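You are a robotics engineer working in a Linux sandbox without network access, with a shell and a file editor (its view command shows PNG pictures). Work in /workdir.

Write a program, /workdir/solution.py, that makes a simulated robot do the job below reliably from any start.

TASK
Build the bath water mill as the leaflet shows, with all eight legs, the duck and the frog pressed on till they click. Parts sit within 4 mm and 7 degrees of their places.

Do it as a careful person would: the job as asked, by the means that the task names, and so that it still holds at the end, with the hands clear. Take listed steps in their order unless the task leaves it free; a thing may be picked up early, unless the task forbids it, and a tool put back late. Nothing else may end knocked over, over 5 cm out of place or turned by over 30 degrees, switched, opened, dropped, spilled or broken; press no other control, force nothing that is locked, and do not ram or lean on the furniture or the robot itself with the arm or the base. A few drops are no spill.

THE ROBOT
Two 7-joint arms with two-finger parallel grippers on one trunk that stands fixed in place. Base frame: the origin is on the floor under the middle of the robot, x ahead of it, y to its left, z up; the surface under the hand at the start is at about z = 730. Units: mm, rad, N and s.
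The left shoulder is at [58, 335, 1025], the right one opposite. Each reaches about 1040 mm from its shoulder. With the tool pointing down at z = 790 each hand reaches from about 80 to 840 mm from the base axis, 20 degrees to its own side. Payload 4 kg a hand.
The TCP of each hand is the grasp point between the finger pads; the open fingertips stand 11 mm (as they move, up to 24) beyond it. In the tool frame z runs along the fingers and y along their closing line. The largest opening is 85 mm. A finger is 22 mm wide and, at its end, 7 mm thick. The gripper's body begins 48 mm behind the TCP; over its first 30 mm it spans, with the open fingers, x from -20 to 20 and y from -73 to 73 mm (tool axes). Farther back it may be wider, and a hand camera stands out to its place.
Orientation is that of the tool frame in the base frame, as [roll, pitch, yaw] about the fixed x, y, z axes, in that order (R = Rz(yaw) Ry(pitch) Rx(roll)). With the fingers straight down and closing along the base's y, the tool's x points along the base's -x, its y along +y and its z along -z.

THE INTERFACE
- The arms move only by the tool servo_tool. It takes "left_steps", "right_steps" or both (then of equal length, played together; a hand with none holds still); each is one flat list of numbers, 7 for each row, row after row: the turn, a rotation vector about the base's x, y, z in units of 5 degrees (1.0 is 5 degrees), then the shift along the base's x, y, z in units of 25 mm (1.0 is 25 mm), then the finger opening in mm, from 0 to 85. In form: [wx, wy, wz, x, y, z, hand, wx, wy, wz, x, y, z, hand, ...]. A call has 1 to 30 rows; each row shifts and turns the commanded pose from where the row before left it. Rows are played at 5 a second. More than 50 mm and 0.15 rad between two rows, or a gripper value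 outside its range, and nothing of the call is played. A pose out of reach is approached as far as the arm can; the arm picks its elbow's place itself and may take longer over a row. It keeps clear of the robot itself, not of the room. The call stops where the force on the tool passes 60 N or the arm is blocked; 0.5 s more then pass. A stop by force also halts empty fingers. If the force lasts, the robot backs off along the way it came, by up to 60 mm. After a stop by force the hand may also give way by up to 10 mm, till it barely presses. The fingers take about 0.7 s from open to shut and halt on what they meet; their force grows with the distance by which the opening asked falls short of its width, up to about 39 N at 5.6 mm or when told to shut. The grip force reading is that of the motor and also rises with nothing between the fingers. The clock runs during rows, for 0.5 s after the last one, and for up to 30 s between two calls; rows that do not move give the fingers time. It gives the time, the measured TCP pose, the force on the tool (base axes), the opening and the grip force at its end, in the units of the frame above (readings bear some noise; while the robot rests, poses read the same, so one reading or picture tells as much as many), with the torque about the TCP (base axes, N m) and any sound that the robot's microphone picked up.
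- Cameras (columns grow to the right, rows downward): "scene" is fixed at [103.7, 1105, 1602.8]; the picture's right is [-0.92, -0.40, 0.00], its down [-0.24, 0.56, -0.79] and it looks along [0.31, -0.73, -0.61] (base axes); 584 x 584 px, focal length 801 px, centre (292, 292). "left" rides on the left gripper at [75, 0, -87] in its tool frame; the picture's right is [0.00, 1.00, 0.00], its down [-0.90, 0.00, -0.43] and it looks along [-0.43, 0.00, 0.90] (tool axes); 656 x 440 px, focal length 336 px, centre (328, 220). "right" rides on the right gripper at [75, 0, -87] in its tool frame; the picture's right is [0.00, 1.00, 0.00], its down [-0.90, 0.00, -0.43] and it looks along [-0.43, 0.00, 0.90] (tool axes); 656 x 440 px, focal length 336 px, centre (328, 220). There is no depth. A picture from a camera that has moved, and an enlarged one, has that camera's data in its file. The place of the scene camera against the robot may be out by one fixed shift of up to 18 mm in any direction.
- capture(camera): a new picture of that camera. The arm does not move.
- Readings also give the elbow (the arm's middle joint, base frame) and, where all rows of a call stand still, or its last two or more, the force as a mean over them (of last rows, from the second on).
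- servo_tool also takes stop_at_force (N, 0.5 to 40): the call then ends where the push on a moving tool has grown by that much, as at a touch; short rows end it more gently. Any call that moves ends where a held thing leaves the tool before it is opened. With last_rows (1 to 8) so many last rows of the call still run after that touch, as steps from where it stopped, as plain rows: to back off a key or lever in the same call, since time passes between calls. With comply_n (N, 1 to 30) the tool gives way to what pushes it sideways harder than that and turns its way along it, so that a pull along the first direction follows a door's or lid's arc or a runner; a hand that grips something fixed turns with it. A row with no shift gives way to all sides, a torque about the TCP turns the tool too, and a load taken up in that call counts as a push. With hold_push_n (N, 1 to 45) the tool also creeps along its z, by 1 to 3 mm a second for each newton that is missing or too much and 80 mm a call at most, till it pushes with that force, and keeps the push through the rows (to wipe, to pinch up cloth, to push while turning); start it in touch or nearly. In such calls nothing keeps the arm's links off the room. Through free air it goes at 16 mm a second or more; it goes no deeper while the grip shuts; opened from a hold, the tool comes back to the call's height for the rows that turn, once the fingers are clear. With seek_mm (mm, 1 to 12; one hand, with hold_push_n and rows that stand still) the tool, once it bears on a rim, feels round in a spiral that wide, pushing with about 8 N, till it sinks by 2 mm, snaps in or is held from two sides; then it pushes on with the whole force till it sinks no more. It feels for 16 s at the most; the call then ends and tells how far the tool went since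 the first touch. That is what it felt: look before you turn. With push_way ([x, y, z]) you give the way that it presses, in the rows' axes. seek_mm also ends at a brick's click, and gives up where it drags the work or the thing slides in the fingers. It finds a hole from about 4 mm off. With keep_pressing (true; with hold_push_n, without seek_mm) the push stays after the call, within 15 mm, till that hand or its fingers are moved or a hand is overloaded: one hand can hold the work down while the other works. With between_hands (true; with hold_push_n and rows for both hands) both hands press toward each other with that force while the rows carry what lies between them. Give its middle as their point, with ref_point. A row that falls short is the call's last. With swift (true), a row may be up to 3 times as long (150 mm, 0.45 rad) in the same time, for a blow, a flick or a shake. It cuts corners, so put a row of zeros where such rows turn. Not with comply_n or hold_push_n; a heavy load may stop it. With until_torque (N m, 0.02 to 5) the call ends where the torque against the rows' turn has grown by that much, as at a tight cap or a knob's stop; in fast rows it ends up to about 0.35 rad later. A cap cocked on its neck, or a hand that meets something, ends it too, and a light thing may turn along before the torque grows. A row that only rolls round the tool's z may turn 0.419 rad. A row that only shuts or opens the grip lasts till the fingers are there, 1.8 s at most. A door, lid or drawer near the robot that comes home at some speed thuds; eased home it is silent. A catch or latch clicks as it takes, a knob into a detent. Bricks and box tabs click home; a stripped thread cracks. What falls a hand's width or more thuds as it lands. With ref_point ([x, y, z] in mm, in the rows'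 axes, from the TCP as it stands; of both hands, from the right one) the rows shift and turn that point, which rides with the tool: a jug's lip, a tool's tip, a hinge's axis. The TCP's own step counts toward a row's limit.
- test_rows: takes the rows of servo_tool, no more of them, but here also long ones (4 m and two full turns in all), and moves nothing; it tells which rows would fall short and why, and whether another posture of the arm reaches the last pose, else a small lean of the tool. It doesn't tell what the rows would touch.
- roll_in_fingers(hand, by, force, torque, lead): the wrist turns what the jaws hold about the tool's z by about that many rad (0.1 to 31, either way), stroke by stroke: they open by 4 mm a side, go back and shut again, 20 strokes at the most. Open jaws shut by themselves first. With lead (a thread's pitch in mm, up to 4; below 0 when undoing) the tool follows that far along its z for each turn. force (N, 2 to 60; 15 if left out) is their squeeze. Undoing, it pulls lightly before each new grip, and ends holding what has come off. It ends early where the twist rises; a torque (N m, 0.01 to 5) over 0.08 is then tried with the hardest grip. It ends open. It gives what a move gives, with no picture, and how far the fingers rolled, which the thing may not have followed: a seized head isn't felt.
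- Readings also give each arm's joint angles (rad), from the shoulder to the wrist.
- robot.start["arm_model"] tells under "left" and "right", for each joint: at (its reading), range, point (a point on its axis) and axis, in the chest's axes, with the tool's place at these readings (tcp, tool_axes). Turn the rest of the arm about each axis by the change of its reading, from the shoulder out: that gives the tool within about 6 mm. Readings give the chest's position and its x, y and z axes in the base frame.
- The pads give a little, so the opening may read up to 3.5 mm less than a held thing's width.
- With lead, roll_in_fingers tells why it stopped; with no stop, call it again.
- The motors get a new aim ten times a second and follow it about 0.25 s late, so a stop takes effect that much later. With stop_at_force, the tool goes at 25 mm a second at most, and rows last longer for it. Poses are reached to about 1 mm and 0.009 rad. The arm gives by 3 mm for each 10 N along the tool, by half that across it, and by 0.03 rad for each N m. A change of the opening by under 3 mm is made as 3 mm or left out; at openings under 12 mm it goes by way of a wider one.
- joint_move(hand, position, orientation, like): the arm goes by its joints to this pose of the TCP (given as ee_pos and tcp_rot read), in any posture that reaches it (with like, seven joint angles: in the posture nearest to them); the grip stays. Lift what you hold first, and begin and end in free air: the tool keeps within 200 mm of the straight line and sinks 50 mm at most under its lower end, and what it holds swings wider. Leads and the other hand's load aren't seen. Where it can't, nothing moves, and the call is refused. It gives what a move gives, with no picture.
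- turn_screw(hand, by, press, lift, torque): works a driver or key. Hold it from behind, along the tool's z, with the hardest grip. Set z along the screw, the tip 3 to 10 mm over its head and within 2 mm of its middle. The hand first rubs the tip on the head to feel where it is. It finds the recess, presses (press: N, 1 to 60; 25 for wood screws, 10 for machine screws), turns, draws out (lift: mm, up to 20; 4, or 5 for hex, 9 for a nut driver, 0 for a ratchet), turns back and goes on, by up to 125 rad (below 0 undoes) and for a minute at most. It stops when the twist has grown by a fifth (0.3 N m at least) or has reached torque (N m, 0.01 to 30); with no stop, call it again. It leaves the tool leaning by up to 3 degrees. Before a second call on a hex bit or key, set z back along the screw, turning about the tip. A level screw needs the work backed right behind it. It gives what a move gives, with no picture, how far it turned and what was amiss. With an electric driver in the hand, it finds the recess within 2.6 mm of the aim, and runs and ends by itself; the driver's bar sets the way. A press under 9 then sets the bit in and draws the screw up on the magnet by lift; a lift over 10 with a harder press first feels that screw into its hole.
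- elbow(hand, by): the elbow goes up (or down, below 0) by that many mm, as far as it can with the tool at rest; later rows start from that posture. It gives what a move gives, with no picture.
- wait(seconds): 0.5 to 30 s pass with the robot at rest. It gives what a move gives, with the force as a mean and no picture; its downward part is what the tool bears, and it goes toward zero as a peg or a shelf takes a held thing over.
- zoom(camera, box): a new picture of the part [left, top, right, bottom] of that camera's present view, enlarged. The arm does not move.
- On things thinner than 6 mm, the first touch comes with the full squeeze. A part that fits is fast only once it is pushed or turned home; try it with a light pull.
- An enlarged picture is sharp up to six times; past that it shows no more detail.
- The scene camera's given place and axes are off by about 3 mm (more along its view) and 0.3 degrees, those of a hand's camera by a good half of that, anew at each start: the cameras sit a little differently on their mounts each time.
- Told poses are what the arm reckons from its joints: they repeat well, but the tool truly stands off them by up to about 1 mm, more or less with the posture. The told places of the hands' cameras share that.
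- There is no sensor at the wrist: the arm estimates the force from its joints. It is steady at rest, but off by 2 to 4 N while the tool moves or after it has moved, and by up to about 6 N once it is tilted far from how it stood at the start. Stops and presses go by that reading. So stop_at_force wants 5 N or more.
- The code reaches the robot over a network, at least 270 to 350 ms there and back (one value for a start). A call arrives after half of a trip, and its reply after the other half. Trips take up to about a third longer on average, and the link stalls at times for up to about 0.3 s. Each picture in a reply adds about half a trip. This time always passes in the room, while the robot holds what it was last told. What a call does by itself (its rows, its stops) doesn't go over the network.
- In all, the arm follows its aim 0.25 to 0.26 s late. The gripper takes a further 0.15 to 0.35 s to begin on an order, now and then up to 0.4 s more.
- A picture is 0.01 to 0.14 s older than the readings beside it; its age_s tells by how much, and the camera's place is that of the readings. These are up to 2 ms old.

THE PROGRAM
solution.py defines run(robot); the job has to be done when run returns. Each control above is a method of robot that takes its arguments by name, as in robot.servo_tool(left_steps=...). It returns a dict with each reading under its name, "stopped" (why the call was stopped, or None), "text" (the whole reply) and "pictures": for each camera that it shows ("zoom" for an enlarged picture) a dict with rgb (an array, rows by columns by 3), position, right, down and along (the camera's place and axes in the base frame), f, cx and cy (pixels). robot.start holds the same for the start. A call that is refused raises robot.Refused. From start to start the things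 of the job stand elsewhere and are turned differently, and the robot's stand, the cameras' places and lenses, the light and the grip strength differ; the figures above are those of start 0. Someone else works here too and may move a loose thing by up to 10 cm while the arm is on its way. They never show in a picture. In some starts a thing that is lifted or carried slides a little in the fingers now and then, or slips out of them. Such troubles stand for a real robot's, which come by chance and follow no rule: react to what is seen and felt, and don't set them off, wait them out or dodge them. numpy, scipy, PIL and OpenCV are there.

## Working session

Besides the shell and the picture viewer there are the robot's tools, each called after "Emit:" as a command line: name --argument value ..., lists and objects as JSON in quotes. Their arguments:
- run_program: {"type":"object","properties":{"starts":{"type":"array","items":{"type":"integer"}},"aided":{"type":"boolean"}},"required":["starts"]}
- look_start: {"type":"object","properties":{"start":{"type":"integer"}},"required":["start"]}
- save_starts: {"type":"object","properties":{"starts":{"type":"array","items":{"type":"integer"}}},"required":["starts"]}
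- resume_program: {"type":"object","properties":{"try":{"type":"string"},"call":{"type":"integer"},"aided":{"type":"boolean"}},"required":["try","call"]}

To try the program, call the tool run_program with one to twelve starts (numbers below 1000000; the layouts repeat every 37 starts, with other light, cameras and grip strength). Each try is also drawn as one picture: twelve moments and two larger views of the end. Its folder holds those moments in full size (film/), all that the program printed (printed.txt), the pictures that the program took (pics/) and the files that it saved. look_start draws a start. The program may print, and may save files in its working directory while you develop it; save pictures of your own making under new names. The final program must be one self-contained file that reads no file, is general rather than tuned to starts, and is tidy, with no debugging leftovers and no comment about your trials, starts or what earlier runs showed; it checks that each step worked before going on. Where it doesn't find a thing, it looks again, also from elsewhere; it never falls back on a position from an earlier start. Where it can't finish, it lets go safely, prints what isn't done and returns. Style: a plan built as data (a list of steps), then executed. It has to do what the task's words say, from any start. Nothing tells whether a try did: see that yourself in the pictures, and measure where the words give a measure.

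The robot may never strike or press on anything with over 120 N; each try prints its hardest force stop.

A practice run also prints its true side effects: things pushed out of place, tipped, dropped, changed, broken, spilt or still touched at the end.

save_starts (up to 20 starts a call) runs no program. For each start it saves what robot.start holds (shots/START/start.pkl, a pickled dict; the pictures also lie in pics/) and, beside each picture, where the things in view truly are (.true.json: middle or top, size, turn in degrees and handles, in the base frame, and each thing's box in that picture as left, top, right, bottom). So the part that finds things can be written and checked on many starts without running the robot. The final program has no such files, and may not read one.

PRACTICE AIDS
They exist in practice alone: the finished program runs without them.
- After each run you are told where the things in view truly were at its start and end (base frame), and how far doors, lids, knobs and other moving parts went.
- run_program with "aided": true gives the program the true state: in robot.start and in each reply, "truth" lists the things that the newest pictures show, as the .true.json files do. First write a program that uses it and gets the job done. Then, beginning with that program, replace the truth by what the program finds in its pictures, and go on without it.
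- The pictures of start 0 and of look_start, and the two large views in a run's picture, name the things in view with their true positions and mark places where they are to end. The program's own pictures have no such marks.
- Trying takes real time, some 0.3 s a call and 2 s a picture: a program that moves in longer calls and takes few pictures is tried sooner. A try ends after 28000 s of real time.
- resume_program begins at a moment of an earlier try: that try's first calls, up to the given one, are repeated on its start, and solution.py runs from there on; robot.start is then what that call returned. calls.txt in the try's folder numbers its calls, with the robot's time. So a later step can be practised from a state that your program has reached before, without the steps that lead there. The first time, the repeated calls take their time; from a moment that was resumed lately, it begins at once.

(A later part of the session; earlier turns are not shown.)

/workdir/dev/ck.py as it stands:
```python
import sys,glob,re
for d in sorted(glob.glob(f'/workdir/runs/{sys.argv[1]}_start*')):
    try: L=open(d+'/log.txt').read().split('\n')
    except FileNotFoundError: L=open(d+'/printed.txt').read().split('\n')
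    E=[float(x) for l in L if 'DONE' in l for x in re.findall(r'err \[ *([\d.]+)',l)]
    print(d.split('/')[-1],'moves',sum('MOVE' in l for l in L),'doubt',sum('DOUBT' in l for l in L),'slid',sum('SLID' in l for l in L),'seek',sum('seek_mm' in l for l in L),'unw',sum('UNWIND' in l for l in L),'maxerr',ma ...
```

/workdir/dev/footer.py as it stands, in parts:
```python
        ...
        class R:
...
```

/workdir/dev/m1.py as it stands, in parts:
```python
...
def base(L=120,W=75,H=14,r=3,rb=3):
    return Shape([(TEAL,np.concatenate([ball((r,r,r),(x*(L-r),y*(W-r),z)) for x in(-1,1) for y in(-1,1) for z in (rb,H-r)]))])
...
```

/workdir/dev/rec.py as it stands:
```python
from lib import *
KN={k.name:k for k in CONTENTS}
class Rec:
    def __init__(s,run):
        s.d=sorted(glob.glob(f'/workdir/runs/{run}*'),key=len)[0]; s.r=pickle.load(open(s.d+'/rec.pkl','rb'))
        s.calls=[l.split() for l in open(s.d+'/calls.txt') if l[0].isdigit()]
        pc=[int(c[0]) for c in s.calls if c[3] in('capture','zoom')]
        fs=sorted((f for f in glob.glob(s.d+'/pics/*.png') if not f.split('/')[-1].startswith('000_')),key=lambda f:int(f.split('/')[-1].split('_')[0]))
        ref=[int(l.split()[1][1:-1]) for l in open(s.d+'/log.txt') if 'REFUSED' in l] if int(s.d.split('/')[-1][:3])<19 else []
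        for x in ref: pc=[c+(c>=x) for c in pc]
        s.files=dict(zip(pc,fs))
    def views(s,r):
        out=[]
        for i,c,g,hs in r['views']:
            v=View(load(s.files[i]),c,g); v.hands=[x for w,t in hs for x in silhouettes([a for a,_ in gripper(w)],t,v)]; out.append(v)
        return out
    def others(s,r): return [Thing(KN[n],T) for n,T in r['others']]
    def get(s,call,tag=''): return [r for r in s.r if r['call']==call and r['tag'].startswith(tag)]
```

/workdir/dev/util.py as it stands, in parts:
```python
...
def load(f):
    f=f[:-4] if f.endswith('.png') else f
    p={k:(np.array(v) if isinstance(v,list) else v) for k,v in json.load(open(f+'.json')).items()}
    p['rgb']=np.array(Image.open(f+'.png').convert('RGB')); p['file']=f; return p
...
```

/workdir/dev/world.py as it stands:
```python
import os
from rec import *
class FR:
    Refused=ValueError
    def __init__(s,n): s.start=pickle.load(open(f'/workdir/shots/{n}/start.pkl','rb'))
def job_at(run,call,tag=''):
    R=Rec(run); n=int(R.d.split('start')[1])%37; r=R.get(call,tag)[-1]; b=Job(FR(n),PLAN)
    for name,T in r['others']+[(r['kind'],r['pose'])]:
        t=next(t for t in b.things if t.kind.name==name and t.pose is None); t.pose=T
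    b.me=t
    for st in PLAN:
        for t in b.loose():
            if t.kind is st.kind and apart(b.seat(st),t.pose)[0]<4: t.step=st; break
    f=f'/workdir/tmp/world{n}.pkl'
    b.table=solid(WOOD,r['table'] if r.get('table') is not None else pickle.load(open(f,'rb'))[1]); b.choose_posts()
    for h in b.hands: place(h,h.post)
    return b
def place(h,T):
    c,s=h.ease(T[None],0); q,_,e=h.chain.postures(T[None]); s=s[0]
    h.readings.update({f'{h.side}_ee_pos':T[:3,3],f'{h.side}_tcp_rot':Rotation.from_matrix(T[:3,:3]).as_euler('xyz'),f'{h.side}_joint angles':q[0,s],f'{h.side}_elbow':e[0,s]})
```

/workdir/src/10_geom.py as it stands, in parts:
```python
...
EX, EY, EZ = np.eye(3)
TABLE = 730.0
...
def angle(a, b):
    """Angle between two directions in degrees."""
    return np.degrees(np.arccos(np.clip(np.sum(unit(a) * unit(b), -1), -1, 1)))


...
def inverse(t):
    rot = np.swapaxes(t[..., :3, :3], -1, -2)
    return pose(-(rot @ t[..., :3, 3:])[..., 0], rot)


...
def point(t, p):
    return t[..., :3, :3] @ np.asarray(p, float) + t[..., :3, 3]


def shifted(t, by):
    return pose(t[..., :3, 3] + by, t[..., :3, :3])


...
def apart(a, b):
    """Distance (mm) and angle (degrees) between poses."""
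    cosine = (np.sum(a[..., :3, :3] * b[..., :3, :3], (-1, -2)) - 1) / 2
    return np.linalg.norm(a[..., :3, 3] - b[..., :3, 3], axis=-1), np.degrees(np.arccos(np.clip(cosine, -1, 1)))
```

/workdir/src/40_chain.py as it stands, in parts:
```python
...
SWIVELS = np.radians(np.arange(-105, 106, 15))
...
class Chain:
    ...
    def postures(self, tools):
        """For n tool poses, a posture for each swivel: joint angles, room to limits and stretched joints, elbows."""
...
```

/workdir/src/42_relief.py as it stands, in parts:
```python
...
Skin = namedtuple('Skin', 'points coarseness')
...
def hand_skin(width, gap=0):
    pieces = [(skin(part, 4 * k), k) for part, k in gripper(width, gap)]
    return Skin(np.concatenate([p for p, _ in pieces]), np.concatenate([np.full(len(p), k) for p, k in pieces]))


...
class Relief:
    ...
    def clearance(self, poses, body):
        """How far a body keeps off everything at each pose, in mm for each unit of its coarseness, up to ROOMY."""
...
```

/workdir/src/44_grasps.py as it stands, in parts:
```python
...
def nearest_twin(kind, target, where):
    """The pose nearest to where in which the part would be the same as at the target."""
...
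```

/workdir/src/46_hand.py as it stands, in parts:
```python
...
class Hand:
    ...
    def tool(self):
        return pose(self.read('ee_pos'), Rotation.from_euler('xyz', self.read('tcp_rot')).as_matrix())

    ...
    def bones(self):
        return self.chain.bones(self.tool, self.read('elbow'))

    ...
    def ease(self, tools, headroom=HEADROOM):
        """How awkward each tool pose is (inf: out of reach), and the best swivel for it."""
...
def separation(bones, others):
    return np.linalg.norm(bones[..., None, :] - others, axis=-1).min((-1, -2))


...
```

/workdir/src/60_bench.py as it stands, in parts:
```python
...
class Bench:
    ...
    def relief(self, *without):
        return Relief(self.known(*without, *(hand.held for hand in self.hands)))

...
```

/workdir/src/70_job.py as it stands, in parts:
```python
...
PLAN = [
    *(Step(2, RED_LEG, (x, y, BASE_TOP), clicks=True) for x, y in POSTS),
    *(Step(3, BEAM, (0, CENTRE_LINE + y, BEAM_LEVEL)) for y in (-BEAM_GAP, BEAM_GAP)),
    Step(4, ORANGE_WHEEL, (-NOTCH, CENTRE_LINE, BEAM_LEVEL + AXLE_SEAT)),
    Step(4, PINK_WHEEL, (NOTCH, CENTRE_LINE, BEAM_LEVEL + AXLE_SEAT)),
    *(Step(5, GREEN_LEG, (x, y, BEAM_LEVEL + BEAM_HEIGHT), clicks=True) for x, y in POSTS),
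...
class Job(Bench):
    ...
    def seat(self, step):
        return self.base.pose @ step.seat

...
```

Emit:
run_program --starts '[205,208,211,214,217,220,221,223,226,229,232,235]'

```text
start 205: the program ran to its end; ended at 1508 s after 814 calls; force stops 0; side effects: none; picture: runs/037_start205/film.png
truly, at the start (base frame, mm): water mill base middle [438.0, 35.0, 744.0], turned 95.0 degrees; yellow notched beam middle [510.0, 320.0, 755.0], turned -90.0 degrees; yellow notched beam middle [575.0, 320.0, 755.0], turned -90.0 degrees; orange paddle wheel middle [517.0, -180.0, 774.0], turned -87.0 degrees; pink paddle wheel middle [523.0, -287.0, 774.0], turned -87.0 degrees; white mill deck middle [626.0, -257.0, 764.0], turned -87.0 degrees; blue mill hopper middle [420.0, -190.0, 764.0], turned -162.0 degrees; blue mill hopper middle [373.0, -297.0, 764.0], turned -97.0 degrees; red mill leg middle [364.0, 439.0, 748.0], turned -91.0 degrees; green mill leg middle [560.0, 469.0, 740.0], turned 158.0 degrees; red mill leg middle [385.0, 348.0, 768.0], turned -90.0 degrees; green mill leg middle [427.0, 366.0, 749.0], turned -40.0 degrees; red mill leg middle [339.0, 318.0, 746.0], turned 111.0 degrees; green mill leg middle [452.0, 442.0, 748.0], turned 67.0 degrees; red mill leg middle [319.0, 265.0, 740.0], turned 123.0 degrees; green mill leg middle [365.0, 219.0, 748.0], turned 60.0 degrees
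truly, at the end (base frame, mm): water mill base middle [439.0, 35.0, 744.0], turned 95.0 degrees; yellow notched beam middle [455.0, 36.0, 813.0], turned -85.0 degrees; yellow notched beam middle [383.0, 30.0, 813.0], turned -85.0 degrees; orange paddle wheel middle [423.0, -9.0, 812.0], turned -85.0 degrees; pink paddle wheel middle [415.0, 77.0, 812.0], turned -85.0 degrees; white mill deck middle [420.0, 34.0, 888.0], turned 95.0 degrees; blue mill hopper middle [425.0, -25.0, 887.0], turned -103.0 degrees; blue mill hopper middle [414.0, 92.0, 887.0], turned -162.0 degrees; red mill leg middle [391.0, -65.0, 777.0], turned -126.0 degrees; green mill leg middle [391.0, -64.0, 851.0], turned 33.0 degrees; red mill leg middle [463.0, -59.0, 777.0], turned -48.0 degrees; green mill leg middle [447.0, 131.0, 851.0], turned 157.0 degrees; red mill leg middle [447.0, 131.0, 777.0], turned -21.0 degrees; green mill leg middle [463.0, -58.0, 851.0], turned 45.0 degrees; red mill leg middle [375.0, 125.0, 777.0], turned -114.0 degrees; green mill leg middle [375.0, 125.0, 851.0], turned 71.0 degrees
17 done; The mill is built. [1508 c814] END real 1086

start 208: the program ran to its end; ended at 1476 s after 787 calls; force stops 0; side effects: none; picture: runs/037_start208/film.png
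truly, at the start (base frame, mm): water mill base middle [460.0, -25.0, 744.0], turned -82.0 degrees; yellow notched beam middle [560.0, 270.0, 755.0], turned -90.0 degrees; yellow notched beam middle [625.0, 270.0, 755.0], turned -90.0 degrees; orange paddle wheel middle [553.0, -228.0, 774.0], turned -88.0 degrees; pink paddle wheel middle [556.0, -335.0, 774.0], turned -88.0 degrees; white mill deck middle [661.0, -307.0, 764.0], turned -88.0 degrees; blue mill hopper middle [430.0, -225.0, 766.0], turned -88.0 degrees; blue mill hopper middle [433.0, -315.0, 766.0], turned -88.0 degrees; red mill leg middle [510.0, 417.0, 740.0], turned 17.0 degrees; green mill leg middle [504.0, 264.0, 748.0], turned 101.0 degrees; red mill leg middle [401.0, 422.0, 741.0], turned 124.0 degrees; green mill leg middle [419.0, 218.0, 748.0], turned 81.0 degrees; red mill leg middle [516.0, 217.0, 749.0], turned 35.0 degrees; green mill leg middle [348.0, 262.0, 740.0], turned -131.0 degrees; red mill leg middle [340.0, 326.0, 740.0], turned 37.0 degrees; green mill leg middle [523.0, 134.0, 746.0], turned -38.0 degrees
truly, at the end (base frame, mm): water mill base middle [459.0, -26.0, 744.0], turned -81.0 degrees; yellow notched beam middle [443.0, -29.0, 813.0], turned -81.0 degrees; yellow notched beam middle [514.0, -17.0, 813.0], turned 99.0 degrees; orange paddle wheel middle [472.0, 19.0, 812.0], turned 99.0 degrees; pink paddle wheel middle [484.0, -65.0, 812.0], turned 99.0 degrees; white mill deck middle [478.0, -23.0, 888.0], turned -81.0 degrees; blue mill hopper middle [487.0, -80.0, 887.0], turned -66.0 degrees; blue mill hopper middle [470.0, 35.0, 887.0], turned -34.0 degrees; red mill leg middle [428.0, 66.0, 777.0], turned -151.0 degrees; green mill leg middle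 [428.0, 65.0, 851.0], turned -52.0 degrees; red mill leg middle [458.0, -122.0, 777.0], turned 76.0 degrees; green mill leg middle [458.0, -122.0, 851.0], turned 150.0 degrees; red mill leg middle [499.0, 77.0, 777.0], turned -122.0 degrees; green mill leg middle [500.0, 76.0, 851.0], turned -148.0 degrees; red mill leg middle [529.0, -111.0, 777.0], turned 54.0 degrees; green mill leg middle [529.0, -111.0, 851.0], turned -94.0 degrees
17 done; Step 5: the green leg is not held fit for its seat. The mill is built. [1475 c787] END real 1066

start 211: the program ran to its end; ended at 2533 s after 1294 calls; force stops 0; side effects: none; picture: runs/037_start211/film.png
truly, at the start (base frame, mm): water mill base middle [649.0, -66.0, 744.0], turned -160.0 degrees; yellow notched beam middle [629.0, 297.0, 755.0], turned 90.0 degrees; yellow notched beam middle [725.0, 220.0, 755.0], turned -90.0 degrees; orange paddle wheel middle [650.0, -277.0, 774.0], turned -90.0 degrees; pink paddle wheel middle [650.0, -384.0, 774.0], turned -90.0 degrees; white mill deck middle [816.0, -415.0, 760.0], turned -86.0 degrees; blue mill hopper middle [496.0, -289.0, 764.0], turned 33.0 degrees; blue mill hopper middle [555.0, -379.0, 764.0], turned -84.0 degrees; red mill leg middle [482.0, 265.0, 742.0], turned -63.0 degrees; green mill leg middle [535.0, 192.0, 768.0], turned 101.0 degrees; red mill leg middle [535.0, 366.0, 740.0], turned -25.0 degrees; green mill leg middle [579.0, 168.0, 748.0], turned -44.0 degrees; red mill leg middle [534.0, 326.0, 749.0], turned 70.0 degrees; green mill leg middle [616.0, 151.0, 748.0], turned -88.0 degrees; red mill leg middle [471.0, 77.0, 740.0], turned 77.0 degrees; green mill leg middle [619.0, 104.0, 748.0], turned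 34.0 degrees
truly, at the end (base frame, mm): water mill base middle [663.0, -67.0, 744.0], turned -159.0 degrees; yellow notched beam middle [684.0, -119.0, 813.0], turned -159.0 degrees; yellow notched beam middle [658.0, -51.0, 813.0], turned 21.0 degrees; orange paddle wheel middle [711.0, -69.0, 812.0], turned -159.0 degrees; pink paddle wheel middle [631.0, -100.0, 812.0], turned -159.0 degrees; white mill deck middle [671.0, -85.0, 888.0], turned 21.0 degrees; blue mill hopper middle [617.0, -105.0, 887.0], turned 22.0 degrees; blue mill hopper middle [725.0, -63.0, 887.0], turned 155.0 degrees; red mill leg middle [772.0, -85.0, 777.0], turned -10.0 degrees; green mill leg middle [772.0, -85.0, 851.0], turned 39.0 degrees; red mill leg middle [569.0, -86.0, 777.0], turned 90.0 degrees; green mill leg middle [569.0, -86.0, 851.0], turned -172.0 degrees; red mill leg middle [595.0, -153.0, 777.0], turned 91.0 degrees; green mill leg middle [595.0, -153.0, 851.0], turned -175.0 degrees; red mill leg middle [746.0, -18.0, 777.0], turned -174.0 degrees; green mill leg middle [746.0, -17.0, 851.0], turned -162.0 degrees
17 done; Step 3: the beam slipped out. Step 6: the deck slipped out. Step 7: the hopper slipped out. Step 7: the hopper is not where it was. Step 8: the mill is not where it was. Step 8: the frog slipped out. Step 8: the duck is not held fit for its seat. The mill is built. [2533 c1290] END real 1543

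start 214: the program ran to its end; ended at 1524 s after 796 calls; force stops 0; side effects: none; picture: runs/037_start214/film.png
truly, at the start (base frame, mm): water mill base middle [536.0, 42.0, 744.0], turned 4.0 degrees; yellow notched beam middle [617.0, 349.0, 755.0], turned -80.0 degrees; yellow notched beam middle [681.0, 360.0, 755.0], turned -80.0 degrees; orange paddle wheel middle [596.0, -185.0, 774.0], turned -91.0 degrees; pink paddle wheel middle [593.0, -292.0, 774.0], turned -91.0 degrees; white mill deck middle [699.0, -270.0, 764.0], turned -91.0 degrees; blue mill hopper middle [441.0, -119.0, 756.0], turned 63.0 degrees; blue mill hopper middle [444.0, -280.0, 764.0], turned 62.0 degrees; red mill leg middle [541.0, 404.0, 748.0], turned -57.0 degrees; green mill leg middle [447.0, 461.0, 746.0], turned 148.0 degrees; red mill leg middle [466.0, 366.0, 748.0], turned 31.0 degrees; green mill leg middle [498.0, 424.0, 748.0], turned 0.0 degrees; red mill leg middle [498.0, 300.0, 768.0], turned -80.0 degrees; green mill leg middle [553.0, 309.0, 768.0], turned -80.0 degrees; red mill leg middle [448.0, 192.0, 740.0], turned -34.0 degrees; green mill leg middle [596.0, 140.0, 740.0], turned -117.0 degrees
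truly, at the end (base frame, mm): water mill base middle [536.0, 42.0, 744.0], turned 4.0 degrees; yellow notched beam middle [533.0, 97.0, 813.0], turned 4.0 degrees; yellow notched beam middle [538.0, 26.0, 813.0], turned -176.0 degrees; orange paddle wheel middle [493.0, 59.0, 812.0], turned -176.0 degrees; pink paddle wheel middle [578.0, 65.0, 812.0], turned 4.0 degrees; white mill deck middle [535.0, 61.0, 888.0], turned -176.0 degrees; blue mill hopper middle [594.0, 65.0, 887.0], turned 172.0 degrees; blue mill hopper middle [477.0, 58.0, 887.0], turned -39.0 degrees; red mill leg middle [438.0, 91.0, 777.0], turned 69.0 degrees; green mill leg middle [628.0, 104.0, 851.0], turned 87.0 degrees; red mill leg middle [443.0, 19.0, 777.0], turned 42.0 degrees; green mill leg middle [443.0, 19.0, 851.0], turned 93.0 degrees; red mill leg middle [632.0, 32.0, 777.0], turned 167.0 degrees; green mill leg middle [633.0, 32.0, 851.0], turned 94.0 degrees; red mill leg middle [627.0, 104.0, 777.0], turned 162.0 degrees; green mill leg middle [438.0, 91.0, 851.0], turned 146.0 degrees
17 done; The mill is built. [1524 c796] END real 1109

start 217: the program ran to its end; ended at 1578 s after 868 calls; force stops 0; side effects: none; picture: runs/037_start217/film.png
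truly, at the start (base frame, mm): water mill base middle [576.0, 182.0, 744.0], turned 172.0 degrees; yellow notched beam middle [570.0, 424.0, 755.0], turned -93.0 degrees; yellow notched beam middle [635.0, 420.0, 755.0], turned -93.0 degrees; orange paddle wheel middle [558.0, -83.0, 774.0], turned -83.0 degrees; pink paddle wheel middle [571.0, -189.0, 774.0], turned -83.0 degrees; white mill deck middle [672.0, -153.0, 764.0], turned -83.0 degrees; blue mill hopper middle [434.0, -55.0, 764.0], turned 68.0 degrees; blue mill hopper middle [457.0, -209.0, 764.0], turned 10.0 degrees; red mill leg middle [465.0, 556.0, 749.0], turned 85.0 degrees; green mill leg middle [436.0, 472.0, 748.0], turned 113.0 degrees; red mill leg middle [457.0, 385.0, 749.0], turned 163.0 degrees; green mill leg middle [484.0, 468.0, 748.0], turned 112.0 degrees; red mill leg middle [502.0, 362.0, 749.0], turned 37.0 degrees; green mill leg middle [581.0, 572.0, 744.0], turned 32.0 degrees; red mill leg middle [379.0, 529.0, 740.0], turned 123.0 degrees; green mill leg middle [451.0, 317.0, 749.0], turned 99.0 degrees
truly, at the end (base frame, mm): water mill base middle [576.0, 182.0, 744.0], turned 172.0 degrees; yellow notched beam middle [579.0, 198.0, 813.0], turned -8.0 degrees; yellow notched beam middle [568.0, 126.0, 814.0], turned -8.0 degrees; orange paddle wheel middle [616.0, 157.0, 812.0], turned -8.0 degrees; pink paddle wheel middle [531.0, 168.0, 812.0], turned 171.0 degrees; white mill deck middle [573.0, 163.0, 888.0], turned -8.0 degrees; blue mill hopper middle [631.0, 154.0, 887.0], turned -4.0 degrees; blue mill hopper middle [516.0, 171.0, 887.0], turned -91.0 degrees; red mill leg middle [672.0, 184.0, 777.0], turned 94.0 degrees; green mill leg middle [485.0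, 211.0, 851.0], turned -48.0 degrees; red mill leg middle [474.0, 140.0, 777.0], turned -151.0 degrees; green mill leg middle [474.0, 140.0, 851.0], turned 176.0 degrees; red mill leg middle [484.0, 211.0, 777.0], turned 98.0 degrees; green mill leg middle [673.0, 184.0, 851.0], turned 104.0 degrees; red mill leg middle [662.0, 113.0, 777.0], turned -152.0 degrees; green mill leg middle [662.0, 113.0, 851.0], turned -172.0 degrees
17 done; The mill is built. [1578 c867] END real 1071

start 220: the program ran to its end; ended at 1933 s after 995 calls; force stops 0; side effects: none; picture: runs/037_start220/film.png
truly, at the start (base frame, mm): water mill base middle [509.0, 90.0, 744.0], turned -170.0 degrees; yellow notched beam middle [566.0, 369.0, 755.0], turned -90.0 degrees; yellow notched beam middle [516.0, 518.0, 747.0], turned 176.0 degrees; orange paddle wheel middle [556.0, -156.0, 774.0], turned -100.0 degrees; pink paddle wheel middle [538.0, -261.0, 774.0], turned -100.0 degrees; white mill deck middle [645.0, -255.0, 764.0], turned -100.0 degrees; blue mill hopper middle [386.0, -116.0, 756.0], turned 91.0 degrees; blue mill hopper middle [390.0, -225.0, 764.0], turned -85.0 degrees; red mill leg middle [417.0, 421.0, 748.0], turned 145.0 degrees; green mill leg middle [469.0, 368.0, 748.0], turned 39.0 degrees; red mill leg middle [607.0, 313.0, 749.0], turned -151.0 degrees; green mill leg middle [493.0, 371.0, 748.0], turned -142.0 degrees; red mill leg middle [622.0, 393.0, 749.0], turned -144.0 degrees; green mill leg middle [418.0, 463.0, 748.0], turned 143.0 degrees; red mill leg middle [564.0, 197.0, 740.0], turned 136.0 degrees; green mill leg middle [384.0, 272.0, 743.0], turned -132.0 degrees
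truly, at the end (base frame, mm): water mill base middle [510.0, 90.0, 744.0], turned -170.0 degrees; yellow notched beam middle [520.0, 35.0, 813.0], turned -170.0 degrees; yellow notched beam middle [507.0, 105.0, 813.0], turned -170.0 degrees; orange paddle wheel middle [556.0, 79.0, 812.0], turned 10.0 degrees; pink paddle wheel middle [471.0, 63.0, 812.0], turned -170.0 degrees; white mill deck middle [514.0, 71.0, 888.0], turned 10.0 degrees; blue mill hopper middle [571.0, 81.0, 887.0], turned -35.0 degrees; blue mill hopper middle [457.0, 61.0, 887.0], turned 169.0 degrees; red mill leg middle [426.0, 18.0, 777.0], turned -39.0 degrees; green mill leg middle [413.0, 89.0, 851.0], turned -155.0 degrees; red mill leg middle [600.0, 122.0, 777.0], turned -135.0 degrees; green mill leg middle [426.0, 18.0, 851.0], turned 114.0 degrees; red mill leg middle [613.0, 51.0, 777.0], turned 62.0 degrees; green mill leg middle [613.0, 52.0, 851.0], turned 102.0 degrees; red mill leg middle [413.0, 89.0, 777.0], turned 129.0 degrees; green mill leg middle [600.0, 122.0, 851.0], turned 51.0 degrees
17 done; Step 5: the green leg slipped out. The mill is built. [1932 c992] END real 1227

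start 221: the program ran to its end; ended at 1590 s after 839 calls; force stops 0; side effects: none; picture: runs/037_start221/film.png
truly, at the start (base frame, mm): water mill base middle [567.0, 53.0, 744.0], turned -171.0 degrees; yellow notched beam middle [568.0, 373.0, 755.0], turned -91.0 degrees; yellow notched beam middle [633.0, 372.0, 755.0], turned -91.0 degrees; orange paddle wheel middle [572.0, -143.0, 774.0], turned -89.0 degrees; pink paddle wheel middle [574.0, -250.0, 774.0], turned -89.0 degrees; white mill deck middle [678.0, -224.0, 764.0], turned -89.0 degrees; blue mill hopper middle [431.0, -99.0, 764.0], turned -101.0 degrees; blue mill hopper middle [418.0, -213.0, 764.0], turned 134.0 degrees; red mill leg middle [448.0, 514.0, 746.0], turned 23.0 degrees; green mill leg middle [526.0, 408.0, 748.0], turned 20.0 degrees; red mill leg middle [345.0, 459.0, 741.0], turned 169.0 degrees; green mill leg middle [481.0, 521.0, 744.0], turned 156.0 degrees; red mill leg middle [415.0, 383.0, 748.0], turned -32.0 degrees; green mill leg middle [476.0, 429.0, 749.0], turned 22.0 degrees; red mill leg middle [399.0, 227.0, 740.0], turned -20.0 degrees; green mill leg middle [518.0, 262.0, 749.0], turned -47.0 degrees
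truly, at the end (base frame, mm): water mill base middle [568.0, 53.0, 744.0], turned -171.0 degrees; yellow notched beam middle [565.0, 69.0, 813.0], turned -171.0 degrees; yellow notched beam middle [576.0, -2.0, 813.0], turned -171.0 degrees; orange paddle wheel middle [612.0, 41.0, 812.0], turned 9.0 degrees; pink paddle wheel middle [528.0, 28.0, 812.0], turned -171.0 degrees; white mill deck middle [571.0, 34.0, 888.0], turned 9.0 degrees; blue mill hopper middle [628.0, 42.0, 887.0], turned 38.0 degrees; blue mill hopper middle [513.0, 25.0, 887.0], turned -11.0 degrees; red mill leg middle [471.0, 55.0, 777.0], turned 17.0 degrees; green mill leg middle [482.0, -16.0, 851.0], turned 46.0 degrees; red mill leg middle [670.0, 12.0, 777.0], turned -11.0 degrees; green mill leg middle [670.0, 12.0, 851.0], turned 25.0 degrees; red mill leg middle [659.0, 83.0, 777.0], turned -178.0 degrees; green mill leg middle [471.0, 55.0, 851.0], turned 67.0 degrees; red mill leg middle [482.0, -16.0, 777.0], turned 66.0 degrees; green mill leg middle [659.0, 83.0, 851.0], turned 176.0 degrees
17 done; The mill is built. [1590 c836] END real 1067

start 223: the program ran to its end; ended at 1700 s after 902 calls; force stops 0; side effects: none; picture: runs/037_start223/film.png
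truly, at the start (base frame, mm): water mill base middle [550.0, -61.0, 744.0], turned 172.0 degrees; yellow notched beam middle [603.0, 259.0, 755.0], turned -94.0 degrees; yellow notched beam middle [668.0, 255.0, 755.0], turned -94.0 degrees; orange paddle wheel middle [600.0, -227.0, 774.0], turned -90.0 degrees; pink paddle wheel middle [600.0, -334.0, 774.0], turned -90.0 degrees; white mill deck middle [705.0, -310.0, 764.0], turned -90.0 degrees; blue mill hopper middle [425.0, -255.0, 756.0], turned 14.0 degrees; blue mill hopper middle [507.0, -311.0, 764.0], turned -5.0 degrees; red mill leg middle [457.0, 327.0, 748.0], turned -95.0 degrees; green mill leg middle [573.0, 311.0, 748.0], turned -5.0 degrees; red mill leg middle [515.0, 285.0, 748.0], turned -30.0 degrees; green mill leg middle [431.0, 292.0, 744.0], turned -70.0 degrees; red mill leg middle [492.0, 378.0, 748.0], turned 41.0 degrees; green mill leg middle [565.0, 418.0, 740.0], turned 166.0 degrees; red mill leg middle [457.0, 152.0, 748.0], turned -69.0 degrees; green mill leg middle [628.0, 116.0, 745.0], turned -28.0 degrees
truly, at the end (base frame, mm): water mill base middle [553.0, -59.0, 744.0], turned 173.0 degrees; yellow notched beam middle [555.0, -43.0, 813.0], turned -7.0 degrees; yellow notched beam middle [547.0, -115.0, 813.0], turned 173.0 degrees; orange paddle wheel middle [593.0, -84.0, 812.0], turned 173.0 degrees; pink paddle wheel middle [509.0, -73.0, 812.0], turned -7.0 degrees; white mill deck middle [551.0, -78.0, 888.0], turned -7.0 degrees; blue mill hopper middle [494.0, -71.0, 887.0], turned -71.0 degrees; blue mill hopper middle [609.0, -86.0, 887.0], turned 16.0 degrees; red mill leg middle [452.0, -103.0, 777.0], turned 153.0 degrees; green mill leg middle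 [461.0, -31.0, 851.0], turned 47.0 degrees; red mill leg middle [461.0, -32.0, 777.0], turned 62.0 degrees; green mill leg middle [641.0, -126.0, 851.0], turned 31.0 degrees; red mill leg middle [641.0, -126.0, 777.0], turned -176.0 degrees; green mill leg middle [452.0, -104.0, 851.0], turned -153.0 degrees; red mill leg middle [650.0, -55.0, 777.0], turned -92.0 degrees; green mill leg middle [650.0, -55.0, 851.0], turned -109.0 degrees
17 done; Step 3: the beam has moved. Step 3: the beam is not where it was. Step 8: the duck is not held fit for its seat. The mill is built. [1700 c902] END real 1144

start 226: the program ran to its end; ended at 1720 s after 889 calls; force stops 0; side effects: none; picture: runs/037_start226/film.png
truly, at the start (base frame, mm): water mill base middle [519.0, 27.0, 744.0], turned 175.0 degrees; yellow notched beam middle [560.0, 320.0, 755.0], turned -90.0 degrees; yellow notched beam middle [625.0, 320.0, 755.0], turned -90.0 degrees; orange paddle wheel middle [585.0, -190.0, 774.0], turned -94.0 degrees; pink paddle wheel middle [577.0, -297.0, 774.0], turned -94.0 degrees; white mill deck middle [684.0, -280.0, 764.0], turned -94.0 degrees; blue mill hopper middle [427.0, -172.0, 764.0], turned 107.0 degrees; blue mill hopper middle [482.0, -274.0, 764.0], turned 82.0 degrees; red mill leg middle [554.0, 469.0, 741.0], turned 76.0 degrees; green mill leg middle [468.0, 270.0, 748.0], turned -75.0 degrees; red mill leg middle [447.0, 316.0, 748.0], turned 170.0 degrees; green mill leg middle [473.0, 366.0, 748.0], turned -167.0 degrees; red mill leg middle [516.0, 460.0, 746.0], turned 25.0 degrees; green mill leg middle [427.0, 432.0, 748.0], turned 154.0 degrees; red mill leg middle [366.0, 356.0, 740.0], turned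 59.0 degrees; green mill leg middle [377.0, 432.0, 740.0], turned -72.0 degrees
truly, at the end (base frame, mm): water mill base middle [519.0, 27.0, 744.0], turned 175.0 degrees; yellow notched beam middle [521.0, 44.0, 813.0], turned -5.0 degrees; yellow notched beam middle [514.0, -29.0, 813.0], turned -5.0 degrees; orange paddle wheel middle [559.0, 2.0, 812.0], turned 174.0 degrees; pink paddle wheel middle [475.0, 12.0, 812.0], turned 174.0 degrees; white mill deck middle [518.0, 7.0, 888.0], turned -5.0 degrees; blue mill hopper middle [576.0, 2.0, 887.0], turned -107.0 degrees; blue mill hopper middle [461.0, 13.0, 887.0], turned 0.0 degrees; red mill leg middle [420.0, -20.0, 777.0], turned -158.0 degrees; green mill leg middle [615.0, 35.0, 851.0], turned -77.0 degrees; red mill leg middle [615.0, 34.0, 777.0], turned 149.0 degrees; green mill leg middle [608.0, -37.0, 851.0], turned -57.0 degrees; red mill leg middle [426.0, 52.0, 777.0], turned 30.0 degrees; green mill leg middle [426.0, 52.0, 851.0], turned 76.0 degrees; red mill leg middle [609.0, -37.0, 777.0], turned -180.0 degrees; green mill leg middle [419.0, -20.0, 851.0], turned -153.0 degrees
17 done; Step 3: the beam is not where it was. The mill is built. [1720 c888] END real 1122

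start 229: the program ran to its end; ended at 1605 s after 882 calls; force stops 0; side effects: none; picture: runs/037_start229/film.png
truly, at the start (base frame, mm): water mill base middle [444.0, -86.0, 744.0], turned 87.0 degrees; yellow notched beam middle [560.0, 220.0, 755.0], turned -90.0 degrees; yellow notched beam middle [604.0, 245.0, 755.0], turned 92.0 degrees; orange paddle wheel middle [577.0, -285.0, 774.0], turned -90.0 degrees; pink paddle wheel middle [576.0, -392.0, 774.0], turned -90.0 degrees; white mill deck middle [681.0, -369.0, 764.0], turned -90.0 degrees; blue mill hopper middle [454.0, -277.0, 766.0], turned -90.0 degrees; blue mill hopper middle [380.0, -370.0, 747.0], turned 68.0 degrees; red mill leg middle [470.0, 160.0, 749.0], turned 129.0 degrees; green mill leg middle [444.0, 370.0, 740.0], turned 85.0 degrees; red mill leg middle [518.0, 389.0, 741.0], turned -43.0 degrees; green mill leg middle [525.0, 231.0, 748.0], turned 128.0 degrees; red mill leg middle [514.0, 323.0, 749.0], turned 71.0 degrees; green mill leg middle [517.0, 188.0, 748.0], turned 64.0 degrees; red mill leg middle [470.0, 103.0, 748.0], turned 14.0 degrees; green mill leg middle [383.0, 340.0, 742.0], turned -109.0 degrees
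truly, at the end (base frame, mm): water mill base middle [444.0, -86.0, 744.0], turned 87.0 degrees; yellow notched beam middle [388.0, -84.0, 813.0], turned 87.0 degrees; yellow notched beam middle [461.0, -88.0, 813.0], turned 87.0 degrees; orange paddle wheel middle [423.0, -129.0, 812.0], turned -93.0 degrees; pink paddle wheel middle [427.0, -44.0, 812.0], turned -93.0 degrees; white mill deck middle [425.0, -86.0, 888.0], turned -93.0 degrees; blue mill hopper middle [428.0, -28.0, 887.0], turned 58.0 degrees; blue mill hopper middle [422.0, -143.0, 887.0], turned 110.0 degrees; red mill leg middle [456.0, -182.0, 777.0], turned -52.0 degrees; green mill leg middle [384.0, -179.0, 851.0], turned 136.0 degrees; red mill leg middle [393.0, 11.0, 777.0], turned -102.0 degrees; green mill leg middle [456.0, -182.0, 851.0], turned 176.0 degrees; red mill leg middle [384.0, -179.0, 777.0], turned 123.0 degrees; green mill leg middle [393.0, 11.0, 851.0], turned 74.0 degrees; red mill leg middle [465.0, 8.0, 777.0], turned 60.0 degrees; green mill leg middle [465.0, 7.0, 851.0], turned 77.0 degrees
17 done; Step 5: the green leg has moved. Step 5: the green leg is not where it was. The mill is built. [1604 c882] END real 1215

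start 232: the program ran to its end; ended at 1621 s after 840 calls; force stops 0; side effects: none; picture: runs/037_start232/film.png
truly, at the start (base frame, mm): water mill base middle [472.0, 23.0, 744.0], turned 33.0 degrees; yellow notched beam middle [460.0, 320.0, 755.0], turned -90.0 degrees; yellow notched beam middle [506.0, 383.0, 755.0], turned -88.0 degrees; orange paddle wheel middle [440.0, -196.0, 774.0], turned -87.0 degrees; pink paddle wheel middle [445.0, -303.0, 774.0], turned -87.0 degrees; white mill deck middle [549.0, -273.0, 764.0], turned -87.0 degrees; blue mill hopper middle [317.0, -195.0, 766.0], turned -87.0 degrees; blue mill hopper middle [295.0, -272.0, 764.0], turned -110.0 degrees; red mill leg middle [297.0, 376.0, 746.0], turned 178.0 degrees; green mill leg middle [307.0, 431.0, 748.0], turned -29.0 degrees; red mill leg middle [438.0, 507.0, 741.0], turned -122.0 degrees; green mill leg middle [401.0, 331.0, 748.0], turned 166.0 degrees; red mill leg middle [335.0, 292.0, 768.0], turned -90.0 degrees; green mill leg middle [390.0, 292.0, 768.0], turned -90.0 degrees; red mill leg middle [266.0, 254.0, 741.0], turned 177.0 degrees; green mill leg middle [284.0, 185.0, 743.0], turned -93.0 degrees
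truly, at the end (base frame, mm): water mill base middle [472.0, 23.0, 744.0], turned 33.0 degrees; yellow notched beam middle [441.0, 69.0, 813.0], turned -147.0 degrees; yellow notched beam middle [480.0, 9.0, 813.0], turned 33.0 degrees; orange paddle wheel middle [425.0, 15.0, 812.0], turned -147.0 degrees; pink paddle wheel middle [497.0, 62.0, 812.0], turned -147.0 degrees; white mill deck middle [461.0, 39.0, 888.0], turned -147.0 degrees; blue mill hopper middle [412.0, 8.0, 887.0], turned 36.0 degrees; blue mill hopper middle [510.0, 71.0, 887.0], turned 35.0 degrees; red mill leg middle [362.0, 18.0, 777.0], turned 44.0 degrees; green mill leg middle [400.0, -42.0, 851.0], turned -50.0 degrees; red mill leg middle [521.0, 121.0, 777.0], turned 77.0 degrees; green mill leg middle [521.0, 121.0, 851.0], turned 69.0 degrees; red mill leg middle [560.0, 61.0, 777.0], turned -20.0 degrees; green mill leg middle [560.0, 61.0, 851.0], turned -21.0 degrees; red mill leg middle [401.0, -42.0, 777.0], turned 115.0 degrees; green mill leg middle [361.0, 18.0, 851.0], turned 119.0 degrees
17 done; The mill is built. [1621 c835] END real 1066

start 235: the program ran to its end; ended at 1973 s after 1008 calls; force stops 0; side effects: none; picture: runs/037_start235/film.png
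truly, at the start (base frame, mm): water mill base middle [451.0, -96.0, 744.0], turned -9.0 degrees; yellow notched beam middle [512.0, 197.0, 755.0], turned -90.0 degrees; yellow notched beam middle [577.0, 197.0, 755.0], turned -90.0 degrees; orange paddle wheel middle [500.0, -277.0, 774.0], turned -90.0 degrees; pink paddle wheel middle [500.0, -384.0, 774.0], turned -90.0 degrees; white mill deck middle [671.0, -409.0, 759.0], turned 97.0 degrees; blue mill hopper middle [377.0, -270.0, 766.0], turned -90.0 degrees; blue mill hopper middle [470.0, -470.0, 764.0], turned -162.0 degrees; red mill leg middle [362.0, 319.0, 748.0], turned -176.0 degrees; green mill leg middle [467.0, 316.0, 748.0], turned 35.0 degrees; red mill leg middle [466.0, 165.0, 749.0], turned -51.0 degrees; green mill leg middle [442.0, 226.0, 768.0], turned -90.0 degrees; red mill leg middle [438.0, 265.0, 748.0], turned 40.0 degrees; green mill leg middle [401.0, 370.0, 741.0], turned -45.0 degrees; red mill leg middle [318.0, 307.0, 741.0], turned -143.0 degrees; green mill leg middle [322.0, 78.0, 740.0], turned -44.0 degrees
truly, at the end (base frame, mm): water mill base middle [451.0, -97.0, 744.0], turned -10.0 degrees; yellow notched beam middle [449.0, -113.0, 813.0], turned 171.0 degrees; yellow notched beam middle [460.0, -42.0, 813.0], turned 171.0 degrees; orange paddle wheel middle [412.0, -71.0, 812.0], turned 171.0 degrees; pink paddle wheel middle [497.0, -84.0, 812.0], turned -10.0 degrees; white mill deck middle [454.0, -78.0, 888.0], turned 170.0 degrees; blue mill hopper middle [396.0, -69.0, 887.0], turned -108.0 degrees; blue mill hopper middle [511.0, -89.0, 887.0], turned -106.0 degrees; red mill leg middle [554.0, -58.0, 777.0], turned -177.0 degrees; green mill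 leg middle [355.0, -98.0, 851.0], turned 107.0 degrees; red mill leg middle [542.0, -129.0, 777.0], turned -179.0 degrees; green mill leg middle [554.0, -58.0, 851.0], turned -23.0 degrees; red mill leg middle [355.0, -97.0, 777.0], turned -21.0 degrees; green mill leg middle [542.0, -129.0, 851.0], turned -45.0 degrees; red mill leg middle [367.0, -26.0, 777.0], turned 167.0 degrees; green mill leg middle [367.0, -26.0, 851.0], turned 53.0 degrees
17 done; Step 4: the orange wheel has moved. Step 4: the orange wheel is not where it was. Step 5: the green leg is not held fit for its seat. The mill is built. [1973 c1008] END real 1320
```

```bash
cd /workdir/dev; python ck.py 037; for s in 208 235 211 223; do echo == $s; grep -B4 "not held fit" ../runs/037_start$s/log.txt | sed -E 's/ +/ /g' | cut -c1-170; done; for d in ../runs/037*; do grep -E "DONE (frog|duck)" $d/log.txt | sed -E 's/.*DONE //; s/todo.*//; s/ +/ /g' | tr '\n' ' '; echo; done; ls ../runs/037_start211/film
```

```text
037_start205 moves 18 doubt 0 slid 0 seek 2 unw 0 maxerr 1.7
037_start208 moves 18 doubt 0 slid 0 seek 1 unw 0 maxerr 2.0
037_start211 moves 27 doubt 0 slid 0 seek 1 unw 2 maxerr 2.1
037_start214 moves 19 doubt 0 slid 0 seek 2 unw 0 maxerr 2.4
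037_start217 moves 19 doubt 0 slid 0 seek 2 unw 0 maxerr 2.1
037_start220 moves 23 doubt 0 slid 1 seek 0 unw 0 maxerr 2.0
037_start221 moves 20 doubt 0 slid 0 seek 2 unw 1 maxerr 2.2
037_start223 moves 20 doubt 0 slid 2 seek 3 unw 0 maxerr 2.4
037_start226 moves 19 doubt 0 slid 0 seek 2 unw 0 maxerr 2.5
037_start229 moves 19 doubt 0 slid 2 seek 1 unw 0 maxerr 2.1
037_start232 moves 19 doubt 0 slid 0 seek 1 unw 1 maxerr 3.4
037_start235 moves 23 doubt 0 slid 2 seek 1 unw 1 maxerr 2.6
== 208
[991 c524] shut 20.8 F [0. 0.6 1. ]
[994 c527] measure 0.77/82 mv=[-0.5 0.5 -0.6] rot=[-0. 0. -0.3] 
[1007 c531] watch 0.79/587 mv=[-0. 0.4 0.1] rot=[ 0.1 -0.1 0. ] [ 0. 0.2 0.3 0. -0.5 -0.2]
[1007 c531] measure 0.77/163 mv=[-1.5 0.3 -1.5] rot=[ 0.3 1.4 -0. ] 
Step 5: the green leg is not held fit for its seat.
== 235
[1376 c694] shut 20.8 F [-1.8 0.4 -0.5]
[1380 c697] measureSLID 0.90/112 mv=[ 1.3 -1.1 -1.5] rot=[ 5.9 4. -0.1] 
[1398 c703] watch 0.81/660 mv=[-0.1 -0.1 0. ] rot=[-0. -0. -0.1] [-0.3 -0. 0.7 0. 0. 0. ]
[1398 c703] measure 0.62/155 mv=[-0.4 -0.2 -0.1] rot=[ 0.6 -0.6 -0. ] 
Step 5: the green leg is not held fit for its seat.
== 211
[2422 c1233] watch 0.86/410 mv=[ 0. 0.2 -0. ] rot=[-0. 0. 0.] [-0. 0.1 -0.3 0.1 0.3 -0.3]
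[2422 c1233] measure 0.80/182 mv=[-0.6 0.2 0.3] rot=[0. 0.9 0.1] 
[2425 c1236] watch 0.92/378 mv=[ 0. 0.1 -0. ] rot=[-0. 0. 0.] [ 0. 0.1 -0.3 0. 0.1 -0.1]
[2425 c1236] measure 0.80/189 mv=[0.3 0.2 1. ] rot=[ 1.1 0.7 -0.1] 
Step 8: the duck is not held fit for its seat.
== 223
[1584 c837] shut 32.4 F [-1.3 0.4 1.2]
[1588 c840] measure 0.73/138 mv=[-0.4 -0.6 -0.6] rot=[-0.6 0.1 0.4] 
[1597 c844] watch 0.73/625 mv=[-0.3 0.1 0.1] rot=[-0. -0. 0.2] [-0.8 -0.1 0.7 0.2 1. 0.7]
[1597 c844] measure 0.72/240 mv=[ 1.1 -0. 4.7] rot=[-0.8 0.4 2.3] 
Step 8: the duck is not held fit for its seat.
frog local [-50.1 -52.6 16.4] err [0.6 1.9]  duck local [ 0.3 20. 165.2] err [1.4 1.1]  
frog local [-50.3 -52.2 15.8] err [0.8 1.8]  duck local [ 0. 20.3 165.4] err [1.6 1.2]  
frog local [-49.7 -52.6 16.8] err [0.8 2.3]  duck local [ -0. 20.2 165.3] err [1.5 1.1]  
frog local [-50.2 -51.9 15.7] err [0.8 3.4]  duck local [ -0. 19.9 165.4] err [1.6 2.3]  
frog local [-49.9 -52.5 16.2] err [0.6 3. ]  duck local [ 0.3 19.6 165.3] err [1.6 0.6]  
frog local [-49.5 -51.9 15.4] err [1.2 3.1]  duck local [ -0.6 20. 165.3] err [1.6 0.5]  
frog local [-50.1 -51.7 15.1] err [1.5 2.6]  duck local [ -0.2 19.9 165.6] err [1.8 1. ]  
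frog local [-50.5 -52.5 16.1] err [0.8 3.3]  duck local [ -0.2 20. 165.5] err [1.7 0.6]  
frog local [-49.5 -52.6 15.4] err [1.4 1.8]  duck local [ -1. 20.1 165.3] err [1.7 0.8]  
frog local [-49.4 -53. 14.8] err [2. 4.2]  duck local [ 0.8 19.8 165.7] err [2.1 1. ]  
frog local [-49.9 -55. 15.8] err [3.1 5.7]  duck local [ 0. 19.9 165.6] err [1.8 2.2]  
frog local [-50. -51.4 16. ] err [0.8 2.6]  duck local [ -0.8 20.7 165.9] err [2.3 0.9]  
00_0s.png
01_89s.png
02_155s.png
03_250s.png
04_386s.png
05_606s.png
06_843s.png
07_1101s.png
08_1361s.png
09_1680s.png
10_2078s.png
11_2533s.png
```

```bash
cd /workdir/dev; cat > nf.py <<'E'
from world import *
for run,call in (('037_start208',531),('037_start235',703),('037_start211',1236),('037_start223',844)):
    b=job_at(run,call,'measure'); R=Rec(run); r=R.get(call,'measure')[-1]; t=b.me; t.step=None
    (w,tool),(_,other)=r['views'][0][3]; side=R.files[r['views'][0][0]]; h=b.hands[int('right' in side)]
    st=min((s for s in PLAN if s.kind is t.kind),key=lambda s:apart(b.seat(s),t.pose)[0]); seat=nearest_twin(t.kind,b.seat(st),t.pose)
    h.held,h.grip=t,inverse(tool)@t.pose; T=seat@inverse(h.grip); rel=b.relief()
    sk=hand_skin(w,1.5); c=[rel.clearance(T[None],Skin(sk.points[i:i+1],sk.coarseness[i:i+1]))[0] for i in range(len(sk.points))]; i=int(np.argmin(c))
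    print(run,t.kind.name,h.side,'at',T[:3,3],'tilt',angle(T[:3,2],-EZ).round(1),'ease',h.ease(T[None])[0],'clr',c[i],sk.points[i],sk.coarseness[i],'local',point(inverse(b.base.pose),point(T,sk.points[i])))
    print('   ',[l for l in open(R.d+'/log.txt') if 'MOVE' in l and int(l.split()[1][1:-1])<call][-1][:150].strip())
E
python nf.py; python - <<'E'
import cv2,numpy as np,glob
ims=[]
for s in (205,211,232,235):
    f=sorted(glob.glob(f'/workdir/runs/037_start{s}/film/*.png'))[-1]; im=cv2.imread(f); print(im.shape)
im=cv2.imread('/workdir/runs/037_start211/film.png'); print(im.shape)
E
```

```text
037_start208 green leg right at [411.87  67.43 846.73] tilt 56.6 ease [inf] clr 4.5 [-10.9  -19.   -12.72] 1 local [-81.5  -39.88 132.86]
    [975 c515] MOVE green leg: right green leg at [502.6 264.8 748.1] z0.0 cost 2.6 w21 gap 10.0 tilt 34 lean 55 rest None
037_start235 green leg left at [ 341.71 -104.77  865.71] tilt 44.3 ease [inf] clr 4.5 [-10.9  -19.   -12.72] 1 local [-131.83  -22.13  137.39]
    [1353 c683] MOVE green leg: left green leg at [466.9 316.2 747.6] z-0.0 cost 2.8 w21 gap 10.0 tilt 46 lean 45 rest None
037_start211 duck left at [666.25 -75.44 932.14] tilt 31.4 ease [0.01] clr 0.0 [-7.5  31.   17.48] 1 local [ 31.36  12.21 183.08]
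    [2389 c1216] MOVE duck: left duck at [680.  231.3 762.9] z1.0 cost 2.3 w32 gap 10.0 tilt 31 lean 30 rest None
037_start223 duck right at [550.76 -79.66 929.57] tilt 0.4 ease [0.04] clr -2.8660882453996237 [ 7.5  31.   17.48] 1 local [ 32.47  26.57 181.67]
    [1565 c828] MOVE duck: right duck at [ 486.  -406.   763.5] z1.0 cost 1.4 w32 gap 10.0 tilt 0 lean 0 rest None
(400, 640, 3)
(400, 640, 3)
(400, 640, 3)
(400, 640, 3)
(1000, 1280, 3)
```

View /workdir/runs/037_start211/film.png

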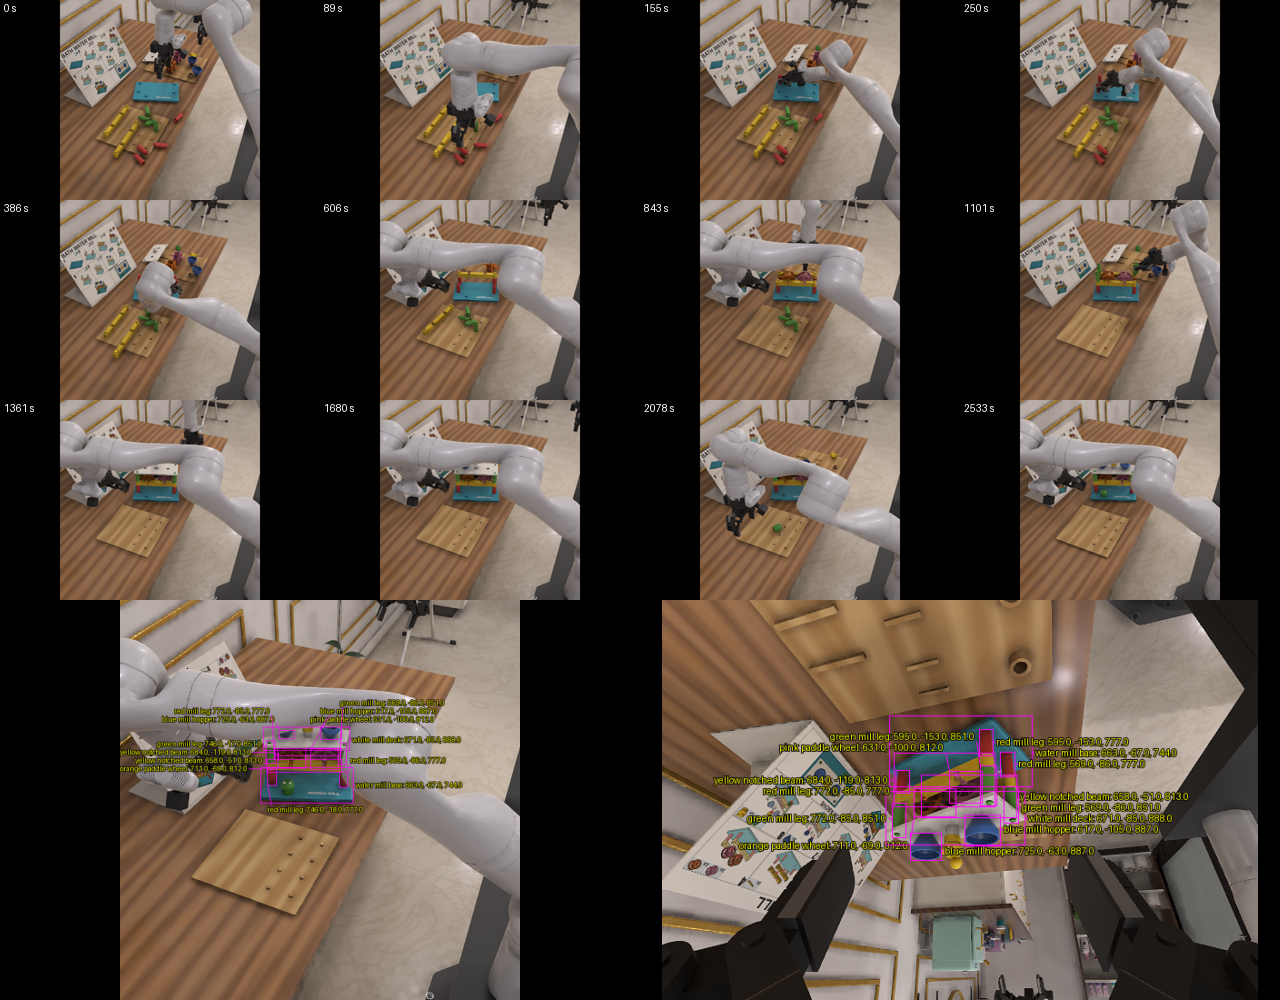

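```bash
cd /workdir/dev; cat >> nf.py <<'E'
    S=pickle.load(open(R.d+'/states.pkl','rb')); S=S[max(k for k in S if k<call)]; pb=S['hands'][h.side=='left']['post_bones']
    for X in (T,shifted(tool,(T[2,3]-tool[2,3])*EZ)):
        q,room,el=h.chain.postures(X[None]); hq,mr,_=h.chain.postures(shifted(X,80*EZ)[None]); rm=np.minimum(room,mr)*(np.abs(hq-q).max(-1)<1.2)*(el[...,2]>TABLE+230)
        c=np.where(rm>.08,.12/np.clip(rm,.08,.6)-.2,np.inf)+.3*(SWIVELS+.6*h.sign)**2; k=c.argmin(1)[0]; bn=h.chain.bones(X[None],el[:,k])
        print('    room',rm.max().round(2),'sw',SWIVELS[k].round(2),'trunk',bn[:,6:,0].min().round(),'sep',separation(bn+50*EZ,pb).round())
E
python nf.py | grep -v MOVE | head -6
```

```text
037_start208 green leg right at [411.87  67.43 846.73] tilt 56.6 ease [inf] clr 4.5 [-10.9  -19.   -12.72] 1 local [-81.5  -39.88 132.86]
    room 0.65 sw 0.52 trunk 155.0 sep [384.]
    room 0.64 sw 0.52 trunk 161.0 sep [383.]
037_start235 green leg left at [ 341.71 -104.77  865.71] tilt 44.3 ease [inf] clr 4.5 [-10.9  -19.   -12.72] 1 local [-131.83  -22.13  137.39]
    room 0.82 sw -0.26 trunk 155.0 sep [254.]
    room 0.81 sw -0.26 trunk 178.0 sep [269.]
```

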